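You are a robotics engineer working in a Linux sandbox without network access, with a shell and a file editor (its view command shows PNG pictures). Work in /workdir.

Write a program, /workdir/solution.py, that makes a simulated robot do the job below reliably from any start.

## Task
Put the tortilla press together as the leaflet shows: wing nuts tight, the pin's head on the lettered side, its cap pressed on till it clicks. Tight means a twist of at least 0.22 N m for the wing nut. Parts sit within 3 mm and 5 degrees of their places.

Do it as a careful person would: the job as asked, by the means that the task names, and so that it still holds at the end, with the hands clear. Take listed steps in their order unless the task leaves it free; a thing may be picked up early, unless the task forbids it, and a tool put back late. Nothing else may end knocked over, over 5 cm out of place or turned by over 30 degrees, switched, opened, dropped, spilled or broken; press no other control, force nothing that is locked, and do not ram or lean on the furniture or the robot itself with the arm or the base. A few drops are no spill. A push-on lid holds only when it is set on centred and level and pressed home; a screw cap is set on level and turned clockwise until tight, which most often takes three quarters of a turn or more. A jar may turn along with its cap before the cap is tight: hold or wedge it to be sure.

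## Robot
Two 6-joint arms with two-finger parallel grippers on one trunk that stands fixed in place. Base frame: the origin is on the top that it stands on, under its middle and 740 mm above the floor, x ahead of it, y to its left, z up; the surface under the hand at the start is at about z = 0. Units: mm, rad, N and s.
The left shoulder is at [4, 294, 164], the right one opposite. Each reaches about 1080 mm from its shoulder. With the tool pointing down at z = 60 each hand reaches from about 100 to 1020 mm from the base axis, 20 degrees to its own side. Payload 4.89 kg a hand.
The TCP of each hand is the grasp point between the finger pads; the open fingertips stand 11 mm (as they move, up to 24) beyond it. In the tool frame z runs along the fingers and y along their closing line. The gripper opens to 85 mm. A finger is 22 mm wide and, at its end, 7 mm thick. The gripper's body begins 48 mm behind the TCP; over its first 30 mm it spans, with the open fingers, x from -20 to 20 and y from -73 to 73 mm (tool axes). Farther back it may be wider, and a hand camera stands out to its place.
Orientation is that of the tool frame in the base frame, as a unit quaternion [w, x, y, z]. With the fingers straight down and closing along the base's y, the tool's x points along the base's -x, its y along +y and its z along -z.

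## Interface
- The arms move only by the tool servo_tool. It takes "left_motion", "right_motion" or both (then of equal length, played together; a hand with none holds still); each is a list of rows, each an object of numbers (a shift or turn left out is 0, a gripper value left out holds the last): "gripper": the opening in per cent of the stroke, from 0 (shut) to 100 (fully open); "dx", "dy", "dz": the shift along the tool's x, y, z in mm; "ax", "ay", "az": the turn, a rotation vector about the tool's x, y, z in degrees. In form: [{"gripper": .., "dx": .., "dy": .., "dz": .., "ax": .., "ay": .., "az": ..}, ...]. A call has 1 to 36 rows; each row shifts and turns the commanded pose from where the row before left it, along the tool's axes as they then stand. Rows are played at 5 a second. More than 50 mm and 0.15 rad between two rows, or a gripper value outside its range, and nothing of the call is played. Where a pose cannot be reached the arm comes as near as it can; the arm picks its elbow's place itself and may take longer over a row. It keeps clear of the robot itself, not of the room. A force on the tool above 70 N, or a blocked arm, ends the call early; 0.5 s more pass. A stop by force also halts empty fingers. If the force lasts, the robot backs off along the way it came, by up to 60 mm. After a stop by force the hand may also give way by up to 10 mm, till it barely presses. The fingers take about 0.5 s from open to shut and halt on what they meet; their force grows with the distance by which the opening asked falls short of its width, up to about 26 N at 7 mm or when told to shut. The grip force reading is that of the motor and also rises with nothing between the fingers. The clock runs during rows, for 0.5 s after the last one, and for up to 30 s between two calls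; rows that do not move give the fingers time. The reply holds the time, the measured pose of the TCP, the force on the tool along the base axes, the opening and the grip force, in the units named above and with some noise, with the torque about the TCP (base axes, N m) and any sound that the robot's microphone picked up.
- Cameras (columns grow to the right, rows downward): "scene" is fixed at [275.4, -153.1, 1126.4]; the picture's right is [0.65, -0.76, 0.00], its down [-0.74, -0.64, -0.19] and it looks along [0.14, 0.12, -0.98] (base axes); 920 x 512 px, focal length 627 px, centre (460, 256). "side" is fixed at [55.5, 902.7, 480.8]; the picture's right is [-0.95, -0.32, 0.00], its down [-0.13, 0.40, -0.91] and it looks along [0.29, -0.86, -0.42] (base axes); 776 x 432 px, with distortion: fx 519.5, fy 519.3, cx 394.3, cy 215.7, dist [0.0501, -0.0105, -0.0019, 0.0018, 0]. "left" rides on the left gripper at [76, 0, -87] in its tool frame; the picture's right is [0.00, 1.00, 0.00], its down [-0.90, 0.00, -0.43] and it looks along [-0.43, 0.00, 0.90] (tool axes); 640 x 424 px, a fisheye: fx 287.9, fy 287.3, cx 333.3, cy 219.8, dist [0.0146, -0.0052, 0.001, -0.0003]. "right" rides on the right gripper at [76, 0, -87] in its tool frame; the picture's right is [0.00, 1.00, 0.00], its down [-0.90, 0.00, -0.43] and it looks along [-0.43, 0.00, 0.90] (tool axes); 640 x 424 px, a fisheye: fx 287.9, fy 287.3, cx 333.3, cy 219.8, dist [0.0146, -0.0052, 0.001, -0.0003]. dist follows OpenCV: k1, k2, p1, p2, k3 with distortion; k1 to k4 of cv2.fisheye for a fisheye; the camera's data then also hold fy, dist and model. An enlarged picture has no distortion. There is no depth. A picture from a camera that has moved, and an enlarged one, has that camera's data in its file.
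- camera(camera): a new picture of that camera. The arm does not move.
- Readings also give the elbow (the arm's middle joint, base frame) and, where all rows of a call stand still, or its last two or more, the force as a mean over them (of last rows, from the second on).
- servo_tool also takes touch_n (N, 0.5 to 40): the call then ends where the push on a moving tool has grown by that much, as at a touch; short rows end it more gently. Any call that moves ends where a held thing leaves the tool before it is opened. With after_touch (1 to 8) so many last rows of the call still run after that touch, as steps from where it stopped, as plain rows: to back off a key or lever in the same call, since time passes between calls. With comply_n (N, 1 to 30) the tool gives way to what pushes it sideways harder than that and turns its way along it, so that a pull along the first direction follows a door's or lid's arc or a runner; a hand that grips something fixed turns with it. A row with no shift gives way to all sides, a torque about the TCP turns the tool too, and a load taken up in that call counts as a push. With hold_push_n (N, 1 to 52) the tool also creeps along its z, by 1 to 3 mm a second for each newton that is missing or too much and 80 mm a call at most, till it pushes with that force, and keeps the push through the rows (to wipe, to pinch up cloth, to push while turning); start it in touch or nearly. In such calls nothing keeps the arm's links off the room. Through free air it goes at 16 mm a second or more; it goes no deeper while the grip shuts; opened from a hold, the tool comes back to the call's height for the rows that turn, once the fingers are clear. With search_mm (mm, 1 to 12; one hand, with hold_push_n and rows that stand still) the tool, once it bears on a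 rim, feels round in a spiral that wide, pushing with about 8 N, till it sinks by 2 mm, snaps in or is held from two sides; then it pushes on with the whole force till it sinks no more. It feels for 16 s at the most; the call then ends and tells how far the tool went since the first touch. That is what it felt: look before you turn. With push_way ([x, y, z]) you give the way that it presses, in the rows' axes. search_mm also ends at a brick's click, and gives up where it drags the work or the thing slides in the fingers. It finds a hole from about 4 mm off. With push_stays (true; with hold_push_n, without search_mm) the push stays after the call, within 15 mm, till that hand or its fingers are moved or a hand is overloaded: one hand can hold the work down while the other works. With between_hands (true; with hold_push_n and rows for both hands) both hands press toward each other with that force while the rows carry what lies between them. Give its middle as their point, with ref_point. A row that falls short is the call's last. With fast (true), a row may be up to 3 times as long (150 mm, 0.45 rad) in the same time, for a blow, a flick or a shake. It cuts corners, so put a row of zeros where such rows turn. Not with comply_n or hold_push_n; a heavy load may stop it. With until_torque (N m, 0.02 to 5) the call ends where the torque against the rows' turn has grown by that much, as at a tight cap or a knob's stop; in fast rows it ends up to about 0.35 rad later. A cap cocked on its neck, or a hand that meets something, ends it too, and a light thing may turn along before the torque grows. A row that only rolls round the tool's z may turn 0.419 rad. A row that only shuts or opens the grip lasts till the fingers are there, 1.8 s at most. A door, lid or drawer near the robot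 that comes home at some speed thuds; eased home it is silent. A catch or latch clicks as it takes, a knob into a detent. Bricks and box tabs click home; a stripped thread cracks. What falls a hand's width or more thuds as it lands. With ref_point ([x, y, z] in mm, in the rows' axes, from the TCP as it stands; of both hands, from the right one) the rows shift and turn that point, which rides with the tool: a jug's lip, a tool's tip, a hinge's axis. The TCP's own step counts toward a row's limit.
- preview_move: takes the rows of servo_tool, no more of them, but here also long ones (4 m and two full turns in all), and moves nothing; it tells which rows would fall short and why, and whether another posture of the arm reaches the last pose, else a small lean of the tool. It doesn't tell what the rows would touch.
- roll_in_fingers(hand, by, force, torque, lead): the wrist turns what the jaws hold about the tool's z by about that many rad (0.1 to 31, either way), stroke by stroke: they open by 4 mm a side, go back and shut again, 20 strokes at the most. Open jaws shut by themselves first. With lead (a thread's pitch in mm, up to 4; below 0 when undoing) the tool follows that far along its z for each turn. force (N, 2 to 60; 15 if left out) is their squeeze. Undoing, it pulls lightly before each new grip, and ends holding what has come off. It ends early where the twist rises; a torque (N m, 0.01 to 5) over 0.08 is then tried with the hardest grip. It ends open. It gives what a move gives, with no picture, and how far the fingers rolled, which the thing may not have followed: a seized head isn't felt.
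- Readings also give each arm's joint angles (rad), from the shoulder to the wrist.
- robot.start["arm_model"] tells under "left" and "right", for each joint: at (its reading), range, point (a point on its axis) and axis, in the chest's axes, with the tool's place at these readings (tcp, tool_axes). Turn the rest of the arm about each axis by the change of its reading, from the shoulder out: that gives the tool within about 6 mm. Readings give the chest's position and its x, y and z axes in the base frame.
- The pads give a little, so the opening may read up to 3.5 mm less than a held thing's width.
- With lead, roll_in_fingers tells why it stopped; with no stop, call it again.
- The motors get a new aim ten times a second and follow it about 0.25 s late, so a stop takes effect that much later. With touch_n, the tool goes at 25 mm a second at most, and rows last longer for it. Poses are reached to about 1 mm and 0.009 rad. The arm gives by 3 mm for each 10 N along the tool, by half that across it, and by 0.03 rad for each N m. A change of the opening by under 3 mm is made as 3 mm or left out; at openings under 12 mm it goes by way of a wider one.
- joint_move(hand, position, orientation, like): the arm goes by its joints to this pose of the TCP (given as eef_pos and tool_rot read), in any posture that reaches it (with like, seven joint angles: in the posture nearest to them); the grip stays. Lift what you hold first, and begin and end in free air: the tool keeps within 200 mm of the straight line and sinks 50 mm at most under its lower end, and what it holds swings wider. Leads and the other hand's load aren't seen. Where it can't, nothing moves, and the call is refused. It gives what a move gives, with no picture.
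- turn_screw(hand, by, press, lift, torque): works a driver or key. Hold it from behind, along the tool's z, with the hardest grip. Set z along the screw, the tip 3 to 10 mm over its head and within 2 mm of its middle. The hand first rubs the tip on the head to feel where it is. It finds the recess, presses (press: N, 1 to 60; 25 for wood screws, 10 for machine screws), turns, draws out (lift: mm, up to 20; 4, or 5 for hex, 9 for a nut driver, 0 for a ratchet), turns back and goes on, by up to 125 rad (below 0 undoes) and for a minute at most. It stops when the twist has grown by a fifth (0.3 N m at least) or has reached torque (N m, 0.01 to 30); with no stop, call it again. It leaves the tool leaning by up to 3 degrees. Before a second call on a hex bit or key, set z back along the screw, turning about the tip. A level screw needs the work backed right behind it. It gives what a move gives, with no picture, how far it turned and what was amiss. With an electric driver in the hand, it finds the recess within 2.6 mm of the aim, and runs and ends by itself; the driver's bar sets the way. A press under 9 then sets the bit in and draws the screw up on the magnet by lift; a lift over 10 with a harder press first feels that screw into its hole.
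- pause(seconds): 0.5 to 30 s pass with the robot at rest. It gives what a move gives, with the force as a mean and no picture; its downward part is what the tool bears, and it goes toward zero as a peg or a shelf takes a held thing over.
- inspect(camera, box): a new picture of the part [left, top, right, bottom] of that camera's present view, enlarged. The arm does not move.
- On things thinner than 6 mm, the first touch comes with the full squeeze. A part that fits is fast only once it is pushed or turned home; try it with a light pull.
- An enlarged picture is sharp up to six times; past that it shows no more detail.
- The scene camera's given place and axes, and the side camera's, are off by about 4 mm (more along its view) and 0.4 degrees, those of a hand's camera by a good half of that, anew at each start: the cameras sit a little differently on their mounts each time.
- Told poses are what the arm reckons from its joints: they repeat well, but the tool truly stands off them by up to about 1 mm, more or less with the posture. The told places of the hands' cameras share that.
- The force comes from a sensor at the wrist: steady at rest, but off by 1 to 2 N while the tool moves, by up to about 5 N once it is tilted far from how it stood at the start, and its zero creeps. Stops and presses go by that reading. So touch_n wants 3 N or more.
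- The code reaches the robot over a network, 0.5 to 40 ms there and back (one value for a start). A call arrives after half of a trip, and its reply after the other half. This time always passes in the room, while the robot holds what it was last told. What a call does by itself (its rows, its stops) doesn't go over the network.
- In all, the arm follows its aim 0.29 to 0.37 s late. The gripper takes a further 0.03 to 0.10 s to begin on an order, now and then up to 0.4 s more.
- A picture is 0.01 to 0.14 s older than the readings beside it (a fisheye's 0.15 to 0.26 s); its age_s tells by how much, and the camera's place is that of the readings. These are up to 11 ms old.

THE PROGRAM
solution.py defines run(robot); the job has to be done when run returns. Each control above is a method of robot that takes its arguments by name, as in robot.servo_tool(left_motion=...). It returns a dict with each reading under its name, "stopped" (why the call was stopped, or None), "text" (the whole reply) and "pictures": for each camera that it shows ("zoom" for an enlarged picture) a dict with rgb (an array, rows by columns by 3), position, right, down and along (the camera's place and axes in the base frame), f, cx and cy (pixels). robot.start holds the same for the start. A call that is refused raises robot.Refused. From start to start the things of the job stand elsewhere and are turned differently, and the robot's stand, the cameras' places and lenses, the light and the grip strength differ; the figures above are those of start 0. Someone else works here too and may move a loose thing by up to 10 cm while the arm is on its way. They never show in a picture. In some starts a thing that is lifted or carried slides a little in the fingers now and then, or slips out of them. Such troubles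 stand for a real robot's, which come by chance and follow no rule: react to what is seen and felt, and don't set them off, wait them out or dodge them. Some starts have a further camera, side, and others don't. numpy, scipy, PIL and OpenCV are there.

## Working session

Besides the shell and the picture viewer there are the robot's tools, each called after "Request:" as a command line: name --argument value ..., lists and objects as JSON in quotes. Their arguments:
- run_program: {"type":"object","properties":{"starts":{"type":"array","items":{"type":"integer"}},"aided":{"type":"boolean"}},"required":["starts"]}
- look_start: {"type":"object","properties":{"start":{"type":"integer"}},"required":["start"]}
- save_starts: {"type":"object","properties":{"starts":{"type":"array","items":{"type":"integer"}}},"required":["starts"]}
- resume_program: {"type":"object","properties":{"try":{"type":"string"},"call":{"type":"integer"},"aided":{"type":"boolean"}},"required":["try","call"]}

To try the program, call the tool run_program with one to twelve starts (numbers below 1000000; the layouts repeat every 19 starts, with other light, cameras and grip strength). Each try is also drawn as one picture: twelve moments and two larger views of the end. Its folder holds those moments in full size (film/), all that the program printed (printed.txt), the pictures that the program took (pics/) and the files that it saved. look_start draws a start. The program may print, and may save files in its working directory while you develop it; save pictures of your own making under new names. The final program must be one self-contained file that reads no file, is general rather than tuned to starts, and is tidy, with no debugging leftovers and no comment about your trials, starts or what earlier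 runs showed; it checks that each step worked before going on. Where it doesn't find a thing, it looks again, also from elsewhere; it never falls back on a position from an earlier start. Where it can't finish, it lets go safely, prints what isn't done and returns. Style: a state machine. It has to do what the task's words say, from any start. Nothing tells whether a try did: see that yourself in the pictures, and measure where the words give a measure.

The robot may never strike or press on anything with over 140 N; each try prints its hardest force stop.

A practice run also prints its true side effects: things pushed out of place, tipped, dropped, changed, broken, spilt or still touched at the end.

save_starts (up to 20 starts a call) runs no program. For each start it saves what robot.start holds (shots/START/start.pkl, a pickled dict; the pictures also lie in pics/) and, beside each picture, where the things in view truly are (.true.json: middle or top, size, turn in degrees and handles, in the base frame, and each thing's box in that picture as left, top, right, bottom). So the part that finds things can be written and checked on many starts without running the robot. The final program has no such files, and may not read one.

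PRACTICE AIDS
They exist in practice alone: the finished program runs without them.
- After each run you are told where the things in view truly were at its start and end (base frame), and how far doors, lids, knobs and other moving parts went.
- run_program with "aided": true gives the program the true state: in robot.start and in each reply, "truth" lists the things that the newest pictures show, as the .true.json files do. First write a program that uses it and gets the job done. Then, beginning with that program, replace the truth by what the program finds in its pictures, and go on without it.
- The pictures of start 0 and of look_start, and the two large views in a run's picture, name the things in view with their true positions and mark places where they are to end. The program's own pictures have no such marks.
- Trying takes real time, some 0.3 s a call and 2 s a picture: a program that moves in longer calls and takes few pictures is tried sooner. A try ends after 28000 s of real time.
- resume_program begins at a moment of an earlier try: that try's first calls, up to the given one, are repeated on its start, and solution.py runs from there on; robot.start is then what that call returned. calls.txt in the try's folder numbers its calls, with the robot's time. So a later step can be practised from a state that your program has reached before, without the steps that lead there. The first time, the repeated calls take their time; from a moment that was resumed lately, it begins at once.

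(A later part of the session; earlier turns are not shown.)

```bash
cd /workdir; ls; wc -l src/*.py dev/*.py; cat dev/build.sh dev/par.sh; cat src/a_geom.py src/b_shapes.py
```

```text
dev
my
pics
runs
shots
solution.py
src
start0
   211 src/a_geom.py
   146 src/b_shapes.py
   219 src/c_vision.py
    87 src/d_kin.py
    76 src/e_room.py
   240 src/f_arm.py
    43 src/g_eyes.py
   221 src/h_find.py
    26 dev/ex1.py
    44 dev/ex2.py
    64 dev/ex_base.py
    38 dev/fake.py
    46 dev/harness.py
    52 dev/lib.py
    17 dev/m1.py
    46 dev/m2.py
    10 dev/m3.py
    35 dev/m4.py
    22 dev/m5.py
    20 dev/m6.py
     9 dev/m7.py
   104 dev/meas.py
    17 dev/mont.py
    15 dev/t1.py
    16 dev/t2.py
    12 dev/t3.py
    14 dev/t4.py
    15 dev/t5.py
    16 dev/t6.py
     9 dev/truth.py
    36 dev/x1.py
    40 dev/x2.py
    35 dev/x3.py
  2001 total
#!/bin/bash
# usage: build.sh [dev tail file]   (no argument: the final program)
cd /workdir
if [ -z "$1" ]; then cat src/*.py > solution.py; else cat src/*.py dev/harness.py "$@" > solution.py; fi
python3 -c "import ast;ast.parse(open('solution.py').read())" && wc -l solution.py
#!/bin/bash
export OMP_NUM_THREADS=1 OPENBLAS_NUM_THREADS=1; cd /workdir/dev
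python3 $1 ${2:-0,1,2,3,4,5,6,7,8} > /tmp/a.txt 2>&1 &  python3 $1 ${3:-9,10,11,12,13,14,15,16,18} > /tmp/b.txt 2>&1; wait; cat /tmp/a.txt /tmp/b.txt
from functools import cached_property, lru_cache
from itertools import islice, product

import cv2
import numpy as np
from scipy.sparse.csgraph import dijkstra
from scipy.spatial.transform import Rotation

# ---------------------------------------------------------------- geometry

X, Y, Z = np.eye(3)


def unit(v):
    v = np.asarray(v, float)
    return v / np.maximum(np.linalg.norm(v, axis=-1, keepdims=True), 1e-12)


def frame(position=(0, 0, 0), rotation=np.eye(3)):
    pose = np.eye(4)
    pose[:3, :3], pose[:3, 3] = rotation, position
    return pose


def shift(x=0.0, y=0.0, z=0.0):
    return frame((x, y, z))


def turn(axis, degrees):
    return frame(rotation=Rotation.from_rotvec(unit(axis) * np.radians(degrees)).as_matrix())


def twist(step):
    """The pose of a shift (mm) and a rotation vector (rad)."""
    return frame(step[:3], Rotation.from_rotvec(step[3:]).as_matrix())


def untwist(pose):
    return np.r_[pose[:3, 3], Rotation.from_matrix(pose[:3, :3]).as_rotvec()]


def inverse(pose):
    return frame(-pose[:3, :3].T @ pose[:3, 3], pose[:3, :3].T)


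def carry(pose, points):
    return np.asarray(points, float) @ pose[:3, :3].T + pose[:3, 3]


def moved(pose, offset):
    return frame(pose[:3, 3] + offset, pose[:3, :3])


def angle(a, b):
    return float(np.degrees(np.arccos(np.clip(unit(a) @ unit(b), -1, 1))))


def gap(a, b):
    """Distance (mm) and angle (degrees) between two poses."""
    step = untwist(inverse(a) @ b)
    return float(np.linalg.norm(step[:3])), float(np.degrees(np.linalg.norm(step[3:])))


def heading(direction):
    return float(np.degrees(np.arctan2(direction[1], direction[0])))


class Solid:
    """A convex body skinned over a stack of polygons."""

    def __init__(self, rings):
        rings = np.asarray(rings, float)
        self.corners = rings.reshape(-1, 3)
        self.centre = self.corners.mean(0)
        self.radius = np.linalg.norm(self.corners - self.centre, axis=1).max()
        after = np.roll(rings, -1, 1)
        side = unit(np.cross(after[1:] - rings[:-1], rings[1:] - after[:-1]))
        side *= np.sign(np.sum(side * (rings[1:] - self.centre), -1, keepdims=True))
        lid = unit(np.cross(rings[0] - rings[0].mean(0), after[0] - rings[0].mean(0)).sum(0))
        lid *= np.sign(lid @ (rings[-1].mean(0) - rings[0].mean(0)))
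        lids = np.broadcast_to(lid, side[:1].shape)
        faces = np.concatenate([-lids, side, lids])
        parts = zip((rings, after, faces[:-1], faces[1:]),
                    (rings[:-1], rings[1:], np.roll(side, 1, 1), side))
        self.edges = np.stack([np.concatenate(pair).reshape(-1, 3) for pair in parts], 1)
        self.normals = np.vstack([side.reshape(-1, 3), -lid, lid])
        self.levels = (self.corners @ self.normals.T).max(0)

    def depth(self, points):
        """Roughly how far the points lie outside of the body; below zero inside."""
        return (points @ self.normals.T - self.levels).max(-1)

    def hides(self, points, eye, margin):
        """Which points the body, grown by the margin, hides from the eye."""
        hidden = np.zeros(len(points), bool)
        rays = points - eye
        near = np.linalg.norm(np.cross(self.centre - eye, unit(rays)), axis=1) < self.radius + margin + 1
        speed = rays[near] @ self.normals.T
        reach = (self.levels + margin - self.normals @ eye) / np.where(np.abs(speed) < 1e-9, 1e-9, speed)
        enter = np.where(speed <= -1e-9, reach, 0).max(1)
        leave = np.where(speed > -1e-9, reach, 1).min(1)
        hidden[near] = enter < np.minimum(leave, 1)
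        return hidden


def lift_outline(outline, axis, level):
    return np.insert(np.asarray(outline, float), axis, level, axis=1)


def prism(outline, axis, low, high):
    return Solid([lift_outline(outline, axis, level) for level in (low, high)])


def box(x, y, z):
    return prism([(x[0], y[0]), (x[1], y[0]), (x[1], y[1]), (x[0], y[1])], 2, *z)


def circle(radius, centre=(0, 0), sides=24):
    turns = np.arange(sides) * 2 * np.pi / sides
    return np.column_stack([np.cos(turns), np.sin(turns)]) * radius + centre


def lathe(profile, axis=2, centre=(0, 0)):
    return Solid([lift_outline(circle(radius, centre), axis, level) for radius, level in profile])


def rim(radius, axis, level, facing, centre=(0, 0)):
    """The edges of a round hole in a face."""
    ring = lift_outline(circle(radius, centre), axis, level)
    normal = np.tile(np.eye(3)[axis] * facing, (len(ring), 1))
    return np.stack([ring, np.roll(ring, -1, 0), normal, normal], 1)


def slab(x, y, z, radius):
    """A box with rounded edges."""
    quarter = np.radians([0, 22.5, 45, 67.5, 90])
    hubs = [(x[1] - radius, y[1] - radius), (x[0] + radius, y[1] - radius),
            (x[0] + radius, y[0] + radius), (x[1] - radius, y[0] + radius)]

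    def ring(bulge, level):
        return [(a + bulge * np.cos(t + k * np.pi / 2), b + bulge * np.sin(t + k * np.pi / 2), level)
                for k, (a, b) in enumerate(hubs) for t in quarter]

    profile = [(radius * np.sin(t), radius * (1 - np.cos(t))) for t in np.radians([11, 34, 56, 79])]
    return Solid([ring(bulge, z[0] + rise) for bulge, rise in profile]
                 + [ring(bulge, z[1] - rise) for bulge, rise in profile[::-1]])


def arc(centre, radius, first, last, count):
    turns = np.radians(np.linspace(first, last, count))
    return list(np.column_stack([np.cos(turns), np.sin(turns)]) * radius + centre)


class Shape:
    """A rigid thing made of convex solids, with points spread along its edges."""

    def __init__(self, solids, holes=(), spacing=1.0):
        self.solids = solids
        edges = np.concatenate([solid.edges for solid in solids] + list(holes))
        spans = edges[:, 1] - edges[:, 0]
        lengths = np.linalg.norm(spans, axis=1)
        counts = np.maximum(1, np.round(lengths / spacing)).astype(int)
        index = np.repeat(np.arange(len(edges)), counts)
        share = np.concatenate([(np.arange(count) + 0.5) / count for count in counts])
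        points = edges[index, 0] + spans[index] * share[:, None]
        one, two = edges[index, 2], edges[index, 3]
        bend = np.sum(one * two, 1)
        crease = bend < np.cos(np.radians(28))
        seam = np.zeros(len(points), bool)
        for a, b in ((one, two), (two, one)):
            seam |= (self.depth(points + 0.3 * a - 0.1 * b) < 0) & (self.depth(points + 0.3 * a + 0.1 * b) >= 0)
        keep = ~(crease & seam) & (self.depth(points) > -0.2)
        self.points, self.one, self.two = points[keep], one[keep], two[keep]
        self.tangents = unit(spans)[index][keep]
        self.weights = (lengths / counts)[index][keep]
        self.crease = (crease | (bend > 1 - 1e-9))[keep]
        self.corners = np.vstack([solid.corners for solid in solids])
        self.centre = (self.corners.min(0) + self.corners.max(0)) / 2
        self.half = np.ptp(self.corners, axis=0) / 2
        self.radius = np.linalg.norm(self.corners - self.centre, axis=1).max()
        _, first = np.unique(np.round(self.points / (3 * spacing)), axis=0, return_index=True)
        self.skin = self.points[first]

    def depth(self, points):
        return np.min([solid.depth(points) for solid in self.solids], 0)

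    def distance(self, points, radii=0.0):
        """The least gap to balls round these points; exact only where it is small."""
        gaps = (np.abs(points - self.centre) - self.half).max(1) - radii
        near = gaps < 16
        if near.any():
            gaps[near] = np.maximum(gaps[near], self.depth(points[near]) - np.broadcast_to(radii, gaps.shape)[near])
        return float(gaps.min())

    @cached_property
    def balls(self):
        """A few balls that cover the edges: rows of a middle and a radius."""
        cells = np.unique(np.round((self.skin - self.centre) / 28), axis=0, return_inverse=True)[1].ravel()
        groups = [self.skin[cells == cell] for cell in range(cells.max() + 1)]
        return np.array([np.append(group.mean(0), np.linalg.norm(group - group.mean(0), axis=1).max())
                         for group in groups])

    def outline(self, eye):
        """Indices of the edge points that can be seen from the eye."""
        rays = eye - self.points
        one, two = np.sum(rays * self.one, 1) > 0, np.sum(rays * self.two, 1) > 0
        index = np.flatnonzero((one != two) | (self.crease & one))
        return index[~self.hides(self.points[index], eye, -0.15)]

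    def hides(self, points, eye, margin):
        return np.any([solid.hides(points, eye, margin) for solid in self.solids], 0)


# ---------------------------------------------------------------- the parts (mm)

SIDES = (1, -1)
BASE_TOP = 24.0
STUD_X, STUD_Y, STUD_TOP = 134.0, 56.0, 60.0
AXLE_X = 110.0
PIVOT_X, PIVOT_Z = -128.0, 92.0
POST_HALF = 31.0
BAR_X = -104.5
BLOCK_HOLE = 13.0
BLOCK_TOP = BASE_TOP + 24.0
PIN_HEAD, PIN_LENGTH = 16.0, 91.0
CAP_HEIGHT = 16.5
BOARD_TOP = 10.0


def span(side, near, far):
    return sorted((side * near, side * far))


def base_shape():
    """Origin under the middle, x toward the studs, the lettering on the -y side."""
    cheek = [(-148, BASE_TOP), (-110, BASE_TOP), (-110, 104), (-118, 112), (-140, 112), (-148, 104)]
    stud = [(3, BASE_TOP), (3, STUD_TOP - 1.2), (2, STUD_TOP)]
    solids = [slab((-150, 150), (-95, 95), (0, BASE_TOP), 2.7),
              box((-148, -110), (-13, 13), (BASE_TOP, 80)), box((-148, -140.5), (-13, 13), (80, 92))]
    solids += [prism(cheek, 1, *span(side, 13, POST_HALF)) for side in SIDES]
    solids += [lathe(stud, 2, (STUD_X, side * STUD_Y)) for side in SIDES]
    holes = [rim(4.7, 1, side * level, side * facing, (PIVOT_X, PIVOT_Z))
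             for side in SIDES for level, facing in ((POST_HALF, 1), (13, -1))]
    return Shape(solids, holes, 2.0)


def plate_shape():
    """Origin under the middle of the axle, x from the bar toward the axle."""
    return Shape([slab((-210, -25), (-90, 90), (0, 18), 2.0),
                  box((BAR_X - 12, BAR_X + 12), (-70, 70), (18, 56)),
                  prism([(-28, 0)] + arc((0, 9), 9, -90, 90, 11) + [(-28, 18)], 1, -40, 40),
                  lathe([(4, -66), (4, 66)], 1, (0, 9))], spacing=2.0)


def block_shape():
    """Origin in the middle, x toward the hole, the notch below."""
    return Shape([box((-26, 26), (-12, 12), (1.5, 11.8)), box((-26, -15.75), (-12, 12), (-11.8, 1.5)),
                  box((-6.25, 26), (-12, 12), (-11.8, 1.5))],
                 [rim(3.7, 2, side * 11.8, side, (BLOCK_HOLE, 0)) for side in SIDES])


def washer_shape():
    return Shape([lathe([(10, -1), (10, 1)])], [rim(3.5, 2, side, side) for side in SIDES], 0.7)


def nut_shape():
    """Origin under the hub, the wings along x."""
    wing = np.array([(5.6, 1.2), (12, 3.1), (18, 11.3), (18, 17.3), (15.1, 20), (10.4, 19.3), (5.5, 8.8)])
    return Shape([lathe([(7, 0), (7, 8.4), (6.45, 9)])] + [prism(wing * (side, 1), 1, -1.8, 1.8) for side in SIDES],
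                 [rim(3.8, 2, 9, 1), rim(3.8, 2, 0, -1)], 0.7)


def lever_shape():
    """Origin in the hole, x toward the handle."""
    return Shape([prism([(250, -12), (250, 12)] + arc((0, 0), 12, 90, 270, 13), 1, -11, 11)],
                 [rim(4.6, 1, side * 11, side) for side in SIDES], 1.5)


def pin_shape():
    """Origin on the head's outer face, z toward the tip."""
    return Shape([lathe([(8, 0), (11, 3), (11, PIN_HEAD - 2), (9.2, PIN_HEAD)]),
                  lathe([(4, PIN_HEAD), (4, PIN_LENGTH - 2.8), (2.2, PIN_LENGTH)])], spacing=0.8)


def cap_shape():
    """Origin in the mouth, z toward the closed end."""
    return Shape([lathe([(10, 0), (10, CAP_HEIGHT - 3), (7, CAP_HEIGHT)])], [rim(5.5, 2, 0, -1)], 0.7)


def fittings_board_shape():
    """The board with two ridges for the washers and two cradles for the pin."""
    solids = [slab((-110, 110), (-120, 120), (0, BOARD_TOP), 1.5)]
    solids += [box((x - 4, x + 4), (0, 40), (BOARD_TOP, 18)) for x in (-60, 0)]
    for y in (-6, 29):
        solids += [box((50, 80), (y - 4, y + 4), (BOARD_TOP, 17))]
        solids += [box(np.add(65, span(side, 4.6, 9.8)), (y - 4, y + 4), (17, 22)) for side in SIDES]
    return Shape(solids, spacing=2.0)


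SHAPES = {
    "base": base_shape(), "plate": plate_shape(), "block": block_shape(), "washer": washer_shape(),
    "nut": nut_shape(), "lever": lever_shape(), "pin": pin_shape(), "cap": cap_shape(),
    "fittings board": fittings_board_shape(),
    "plate board": Shape([slab((-145, 145), (-140, 140), (0, BOARD_TOP), 1.5)], spacing=3.0),
    "leaflet": Shape([prism([(0, 0), (193, 0), (193, 265)], 1, -210, 210)], spacing=4.0),
    "unseen": Shape([box((300, 900), (-800, 800), (0, 220))], spacing=50.0),
}
FLATS = {"base": BASE_TOP, "plate": 18.0, "fittings board": BOARD_TOP, "plate board": BOARD_TOP}


# ---------------------------------------------------------------- the gripper, in the tool frame

STROKE = 85.0
CAMERA_MOUNT = frame((76, 0, -87), np.array([[0, 1, 0], [-0.9025, 0, -0.4307], [-0.4307, 0, 0.9025]]).T)


def fingertip(width):
    """How far the fingertips stand beyond the TCP at this opening."""
    return float(np.sqrt(57.15 ** 2 - (width / 2 - 5.6) ** 2)) - 32.7


def finger_pads(width):
    half, tip = width / 2, fingertip(width)
    pad = [(-11, tip - 37.4), (11, tip - 37.4)] + arc((6, tip - 5), 5, 0, 90, 5) + arc((-6, tip - 5), 5, 90, 180, 5)
    return [prism(pad, 1, *span(side, half + 0.15, half + 6.8)) for side in SIDES]


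def finger_links(width):
    half, tip = width / 2, fingertip(width)
    wide = 65 + 0.2 * half
    link = np.array([(half, tip - 38), (half + 26, tip - 40), (half + 33, tip - 46), (wide, -60 - 0.6 * half),
                     (wide, -75 - 0.5 * half), (38, -100), (0, -100), (0, -48)])
    return ([box((-7.5, 7.5), span(side, half + 6.8, half + 14), (tip - 40, tip - 6.5)) for side in SIDES]
            + [prism(link * (side, 1), 0, -18, 18) for side in SIDES])


HOUSING = Shape([lathe([(38, -142), (38, -100)]), box((36, 101), (-20, 20), (-120, -83)),
                 box((-56, -30), (-18, 18), (-122, -84))], spacing=3.0)


@lru_cache(maxsize=None)
def jaws(width):
    """The fingers at a whole number of mm, and points all over the hand."""
    fingers = Shape(finger_pads(width) + finger_links(width), spacing=3.0)
    tips = Shape(finger_pads(width), spacing=0.7).skin
    return fingers, np.vstack([tips[tips[:, 2] > fingertip(width) - 16], fingers.points, HOUSING.skin])


@lru_cache(maxsize=None)
def hand_balls(width):
    """Balls that cover the hand: rows of a middle and a radius."""
    half, tip = width / 2, fingertip(width)
    balls = [(0, 0, -121, 44), (0, 0, -72, 30), (54, 0, -101, 31), (84, 0, -101, 32), (-43, 0, -103, 29)]
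    for side in SIDES:
        balls += [(0, side * (half + 5), tip - 8, 13.5), (0, side * (half + 6), tip - 27, 16),
                  (0, side * (half + 17), tip - 52, 26), (0, side * (40 + 0.3 * half), -66 - 0.55 * half, 32)]
    return np.array(balls, float)
```

```bash
cd /workdir; cat src/c_vision.py src/e_room.py
```

```text
# ---------------------------------------------------------------- fitting shapes to pictures

DIRECTIONS = 8


def tones(rgb, blur):
    """Logarithmic brightness, redness and yellowness."""
    level = np.log(cv2.GaussianBlur(rgb.astype(np.float32), (0, 0), blur) + 12)
    return np.dstack([level.mean(2), 1.5 * (level[..., 0] - level[..., 1]), level[..., 1] - level[..., 2]])


def edge_maps(image, window=11):
    """Contrast of the crisp edges across each direction, and the level of the grain."""
    gx, gy = cv2.Sobel(image, -1, 1, 0, scale=1 / 8), cv2.Sobel(image, -1, 0, 1, scale=1 / 8)
    xx, xy, yy = (gx * gx).sum(2), (gx * gy).sum(2), (gy * gy).sum(2)
    maps = []
    for t in np.arange(DIRECTIONS) * np.pi / DIRECTIONS:
        across = float(np.cos(t) ** 2) * xx + float(np.sin(2 * t)) * xy + float(np.sin(t) ** 2) * yy
        sharp = np.sqrt(np.maximum(0, across - 1.5 * (xx + yy - across)))
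        maps.append(cv2.morphologyEx(sharp, cv2.MORPH_TOPHAT, np.ones((window, window), np.uint8)))
    return np.array(maps), float(np.sqrt(np.median(xx + yy)))


def direction_bins(normals):
    return np.round(np.arctan2(normals[:, 1], normals[:, 0]) * DIRECTIONS / np.pi).astype(int) % DIRECTIONS


def camera_pose(picture):
    axes = np.column_stack([picture["right"], picture["down"], picture["along"]])
    return frame(picture["position"], Rotation.from_matrix(axes).as_matrix())


def fisheye_pixels(lens, points):
    """Where points, given in the camera's frame, lie in its wide picture."""
    slant = np.arctan2(np.linalg.norm(points[..., :2], axis=-1, keepdims=True), points[..., 2:])
    bent = slant * (1 + sum(k * slant ** (2 * n + 2) for n, k in enumerate(lens["dist"])))
    return unit(points[..., :2]) * bent * (lens["f"], lens["fy"]) + (lens["cx"], lens["cy"])


class View:
    """An enlarged picture with its camera's pose and what may stand in the way."""

    def __init__(self, picture, pose, blockers=(), capsules=()):
        self.rgb, self.pose, self.blockers, self.capsules = picture["rgb"], pose, blockers, capsules
        self.focal = picture["f"]
        self.centre = np.array([picture["cx"], picture["cy"]]) - 0.5
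        self.size = np.array(self.rgb.shape[1::-1])

    @cached_property
    def tones(self):
        return tones(self.rgb, 1.2)

    @cached_property
    def edges(self):
        return edge_maps(self.tones)

    @cached_property
    def robot_mask(self):
        """Where the robot's own links stand in the picture."""
        mask = np.zeros(self.size[::-1], np.uint8)
        for *middle, radius in beads(self.capsules):
            if carry(inverse(self.pose), middle)[2] > 2 * radius:
                cv2.circle(mask, self.project(middle).astype(int), int((radius + 14) * self.scale(middle)), 1, -1)
        return mask

    def silhouette(self, solids, pose, grow=0.0):
        """Where the solids, grown by so many mm, stand in the picture."""
        mask = np.zeros(self.size[::-1], np.uint8)
        for solid in solids:
            corners = carry(pose, solid.corners)
            if carry(inverse(self.pose), corners)[:, 2].min() > 15:
                hull = cv2.convexHull(np.round(self.project(corners)).astype(np.int32))
                cv2.fillConvexPoly(mask, hull, 1)
                cv2.polylines(mask, [hull], True, 1, 1 + round(2 * grow * self.scale(corners.mean(0))))
        return mask

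    def colours(self, points, thing=None):
        """The tones at those of the points that are in sight."""
        pixels = np.round(self.project(points)).astype(int)
        seen = ((pixels >= 0) & (pixels < self.size)).all(1) & ~self.covered(points, thing)
        return self.tones[pixels[seen, 1], pixels[seen, 0]]

    def strength(self, contrast):
        grain = self.edges[1]
        return np.clip((contrast - 0.8 * grain) / (0.004 + 1.5 * grain), 0, 1)

    def project(self, points):
        local = carry(inverse(self.pose), points)
        return local[..., :2] / np.maximum(local[..., 2:], 1e-3) * self.focal + self.centre

    def scale(self, point):
        """Pixels to a mm at this point."""
        return self.focal / max(carry(inverse(self.pose), point)[2], 20.0)

    def ray(self, pixel):
        return self.pose[:3, :3] @ unit(np.append((pixel - self.centre) / self.focal, 1))

    def covered(self, points, thing):
        hidden = np.zeros(len(points), bool)
        for owner, shape, pose, margin in self.blockers:
            if owner is None or owner is not thing:
                back = inverse(pose)
                hidden |= shape.hides(carry(back, points), carry(back, self.pose[:3, 3]), margin)
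        return hidden

    def outline(self, shape, pose, thing=None, blocked=True):
        """The shape's edge points in sight: index, pixel and direction across the edge."""
        index = shape.outline(carry(inverse(pose), self.pose[:3, 3]))
        points = carry(pose, shape.points[index])
        pixels = self.project(points)
        along = self.project(points + 0.1 * shape.tangents[index] @ pose[:3, :3].T) - pixels
        keep = ((pixels > 3) & (pixels < self.size - 4)).all(1)
        keep &= np.linalg.norm(along, axis=1) > 0.03 * self.scale(carry(pose, shape.centre))
        if blocked:
            keep[keep] = ~self.covered(points[keep], thing)
        return index[keep], pixels[keep], unit(along[keep])[:, ::-1] * (1, -1)

    def nearest_edges(self, pixels, normals, reach):
        """Offset (px) to the likeliest edge across each point, and its strength."""
        steps = np.arange(-reach - 1, reach + 2)
        stack = self.edges[0].reshape(-1, self.size[0])
        rows = direction_bins(normals)[:, None] * self.size[1]
        profile = 0
        for aside in (-2, 0, 2):
            spots = (pixels + aside * normals[:, ::-1] * (1, -1))[:, None] + steps[:, None] * normals[:, None]
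            spots = np.clip(spots, 0, self.size - 1.01)
            profile = profile + cv2.remap(stack, spots[..., 0].astype(np.float32),
                                          (spots[..., 1] + rows).astype(np.float32), cv2.INTER_LINEAR) / 3
        before, middle, after = profile[:, :-2], profile[:, 1:-1], profile[:, 2:]
        peaks = np.where((middle >= after) & (middle > before), middle, 0)
        merit = (self.strength(peaks) + 0.3 * peaks / (peaks + 0.03)) * np.exp(-(steps[1:-1] / reach) ** 2)
        pick = np.arange(len(pixels)), merit.argmax(1)
        curve = np.minimum(before[pick] - 2 * middle[pick] + after[pick], -1e-9)
        offset = steps[1:-1][pick[1]] + np.clip(0.5 * (before[pick] - after[pick]) / curve, -0.5, 0.5)
        return offset, self.strength(peaks[pick])


def refine(sights, pose, pivot, spread, reaches=(2.5, 1.5, 1.0, 0.6), thing=None, prior=None):
    """Move the pose till the edges of each (shape, view) lie on those of the picture.

    The spread says how far, in mm and degrees about the pivot's axes, it may stray from the prior.
    """
    prior = pose if prior is None else prior
    stiffness = 1 / np.r_[spread[:3], np.radians(spread[3:])] ** 2
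    back = inverse(pivot)
    for reach in reaches:
        slopes, misses, trust = [], [], []
        for shape, view in sights:
            index, pixels, normals = view.outline(shape, pose, thing)
            if len(index) < 4:
                continue
            points = carry(back @ pose, shape.points[index])
            scale = view.scale(carry(pivot, points.mean(0)))
            offset, strength = view.nearest_edges(pixels, normals, max(3, round(reach * scale)))
            moves = [np.tile(axis, (len(points), 1)) for axis in (X, Y, Z)]
            moves += [np.cross(axis, points) for axis in (X, Y, Z)]
            slopes.append(np.column_stack(
                [np.sum((view.project(carry(pivot, points + 1e-3 * move)) - pixels) * normals, 1) for move in moves])
                / (1e-3 * scale))
            misses.append(offset / scale)
            weights = shape.weights[index]
            trust.append(strength * weights * 1500 / max(weights.sum(), 60))
        if not slopes:
            break
        slopes, misses, trust = np.vstack(slopes), np.concatenate(misses), np.concatenate(trust)
        strayed = untwist(back @ pose @ inverse(prior) @ pivot)
        step = np.zeros(6)
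        for width in reach * np.array([1, 0.7, 0.5, 0.4, 0.35, 0.35]):
            weighted = slopes.T * trust / (1 + ((slopes @ step - misses) / width) ** 2) ** 2
            step = np.linalg.solve(weighted @ slopes + np.diag(stiffness), weighted @ misses - stiffness * strayed)
        pose = pivot @ twist(step) @ back @ pose
    return pose


def support(shape, pose, views, thing=None, slack=0.35):
    """The share of the shape's edges in sight that the pictures bear out."""
    found, total = 0.0, 5.0
    for view in views:
        index, pixels, normals = view.outline(shape, pose, thing)
        if len(index):
            width = max(1.3, slack * view.scale(carry(pose, shape.points[index].mean(0))))
            offset, strength = view.nearest_edges(pixels, normals, int(1.5 * width + 2))
            found += shape.weights[index] @ (strength * np.exp(-(offset / width) ** 4))
            total += shape.weights[index].sum()
    return found / total


def slide(shape, poses, views, reach, thing=None, grid=0.8):
    """Shift each pose, all about the same middle, to where it matches best; best ones first."""
    middle = carry(poses[0], shape.centre)
    offsets = np.stack(np.meshgrid(*[np.arange(-round(r / grid / k), round(r / grid / k) + 1) * grid * k
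                                     for r, k in zip(reach, (1, 1, 2))]), -1).reshape(-1, 3)
    tables = []
    for view in views:
        zoom = min(1.0, 1 / (grid * view.scale(middle)))
        cells = np.round((view.project(middle + offsets) - view.project(middle)) * zoom).astype(int)
        border = int(np.abs(cells).max()) + 1
        kernel = np.ones((2 * round(0.7 / zoom) + 1,) * 2, np.uint8)
        maps = [cv2.resize(cv2.dilate(view.strength(cv2.blur(m, (3, 3))), kernel), None, fx=zoom, fy=zoom,
                           interpolation=cv2.INTER_AREA) for m in view.edges[0]]
        maps = np.pad([cv2.GaussianBlur(m, (0, 0), 0.7) for m in maps], ((0, 0), (border,) * 2, (border,) * 2))
        windows = np.lib.stride_tricks.sliding_window_view(maps, (2 * border + 1,) * 2, (1, 2))
        tables.append((view, zoom, cells + border, windows))
    ranked = []
    for pose in poses:
        found, total = np.zeros(len(offsets)), 5.0
        for view, zoom, cells, windows in tables:
            index, pixels, normals = view.outline(shape, pose, thing, blocked=len(poses) == 1)
            some = slice(None, None, len(index) // 150 + 1)
            x, y = np.minimum((pixels[some] + 0.5) * zoom, np.array(windows.shape[2:0:-1]) - 1).astype(int).T
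            weights = shape.weights[index[some]].astype(np.float32) * some.step
            table = np.tensordot(weights, windows[direction_bins(normals[some]), y, x], 1)
            found += table[cells[:, 1], cells[:, 0]]
            total += weights.sum()
        best = found.argmax()
        ranked.append((found[best] / total, moved(pose, offsets[best])))
    return [pose for _, pose in sorted(ranked, key=lambda entry: -entry[0])]


# ---------------------------------------------------------------- the room

TABLE_WIDTH = 1200.0
MAST = np.array([[0, 0, 20, 0, 0, 60, 75], [0, 0, 60, -20, 0, 1000, 20]], float)


class Trouble(Exception):
    """A step did not go as it should."""


class Thing:
    """Something on the table, with its pose as last seen or carried."""

    def __init__(self, kind, pose):
        self.kind, self.shape, self.pose = kind, SHAPES[kind], pose

    @property
    def middle(self):
        return carry(self.pose, self.shape.centre)

    def distance(self, balls):
        return self.shape.distance(carry(inverse(self.pose), balls[:, :3]), balls[:, 3])


class Room:
    """The table with its things, and the walls ahead and to the right with their shelf and sill."""

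    def __init__(self):
        self.things = []
        self.front, self.right = np.inf, -np.inf

    def all(self, kind):
        return [thing for thing in self.things if thing.kind == kind]

    def first(self, kind):
        return next(iter(self.all(kind)), None)

    def wall_distance(self, balls):
        x, y, z, radius = balls.T
        shelf = np.maximum(self.front - 235 - x, 770 - z)
        sill = np.max([y - self.right - 60, x - self.front + 600, 320 - z], 0)
        return float((np.min([self.front - x, y - self.right, shelf, sill], 0) - radius).min())

    def thing_distance(self, balls, ignore=()):
        return min([float((balls[:, 2] - balls[:, 3]).min())]
                   + [thing.distance(balls) for thing in self.things if thing not in ignore])

    def hand_distance(self, tool, width, ignore=()):
        """The least gap between the hand, finely modelled, and the table or a thing on it."""
        fingers, points = jaws(round(width))
        world = carry(tool, points)
        least = float(world[:, 2].min())
        for thing in self.things:
            if thing not in ignore and np.linalg.norm(thing.middle - tool[:3, 3]) < thing.shape.radius + 170:
                near = thing.shape.distance(carry(inverse(thing.pose), world))
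                if near < 12:
                    near = min(near, fingers.distance(carry(inverse(tool) @ thing.pose, thing.shape.skin)))
                least = min(least, near)
        return least

    def hides(self, points, eye, skip=None):
        """Whether a large thing stands between the eye and any of the points."""
        return any(thing.shape.hides(carry(inverse(thing.pose), points), carry(inverse(thing.pose), eye), 0).any()
                   for thing in self.things if thing is not skip and thing.shape.radius > 100)

    def height(self, point, ignore=()):
        """The top of whatever flat thing lies under the point."""
        tops = [0.0]
        for thing in self.things:
            if thing.kind in FLATS and thing not in ignore:
                top = thing.pose[2, 3] + FLATS[thing.kind]
                if thing.shape.solids[0].depth(carry(inverse(thing.pose), [point[0], point[1], top - 4])) < 0:
                    tops.append(top)
        return max(tops)
```

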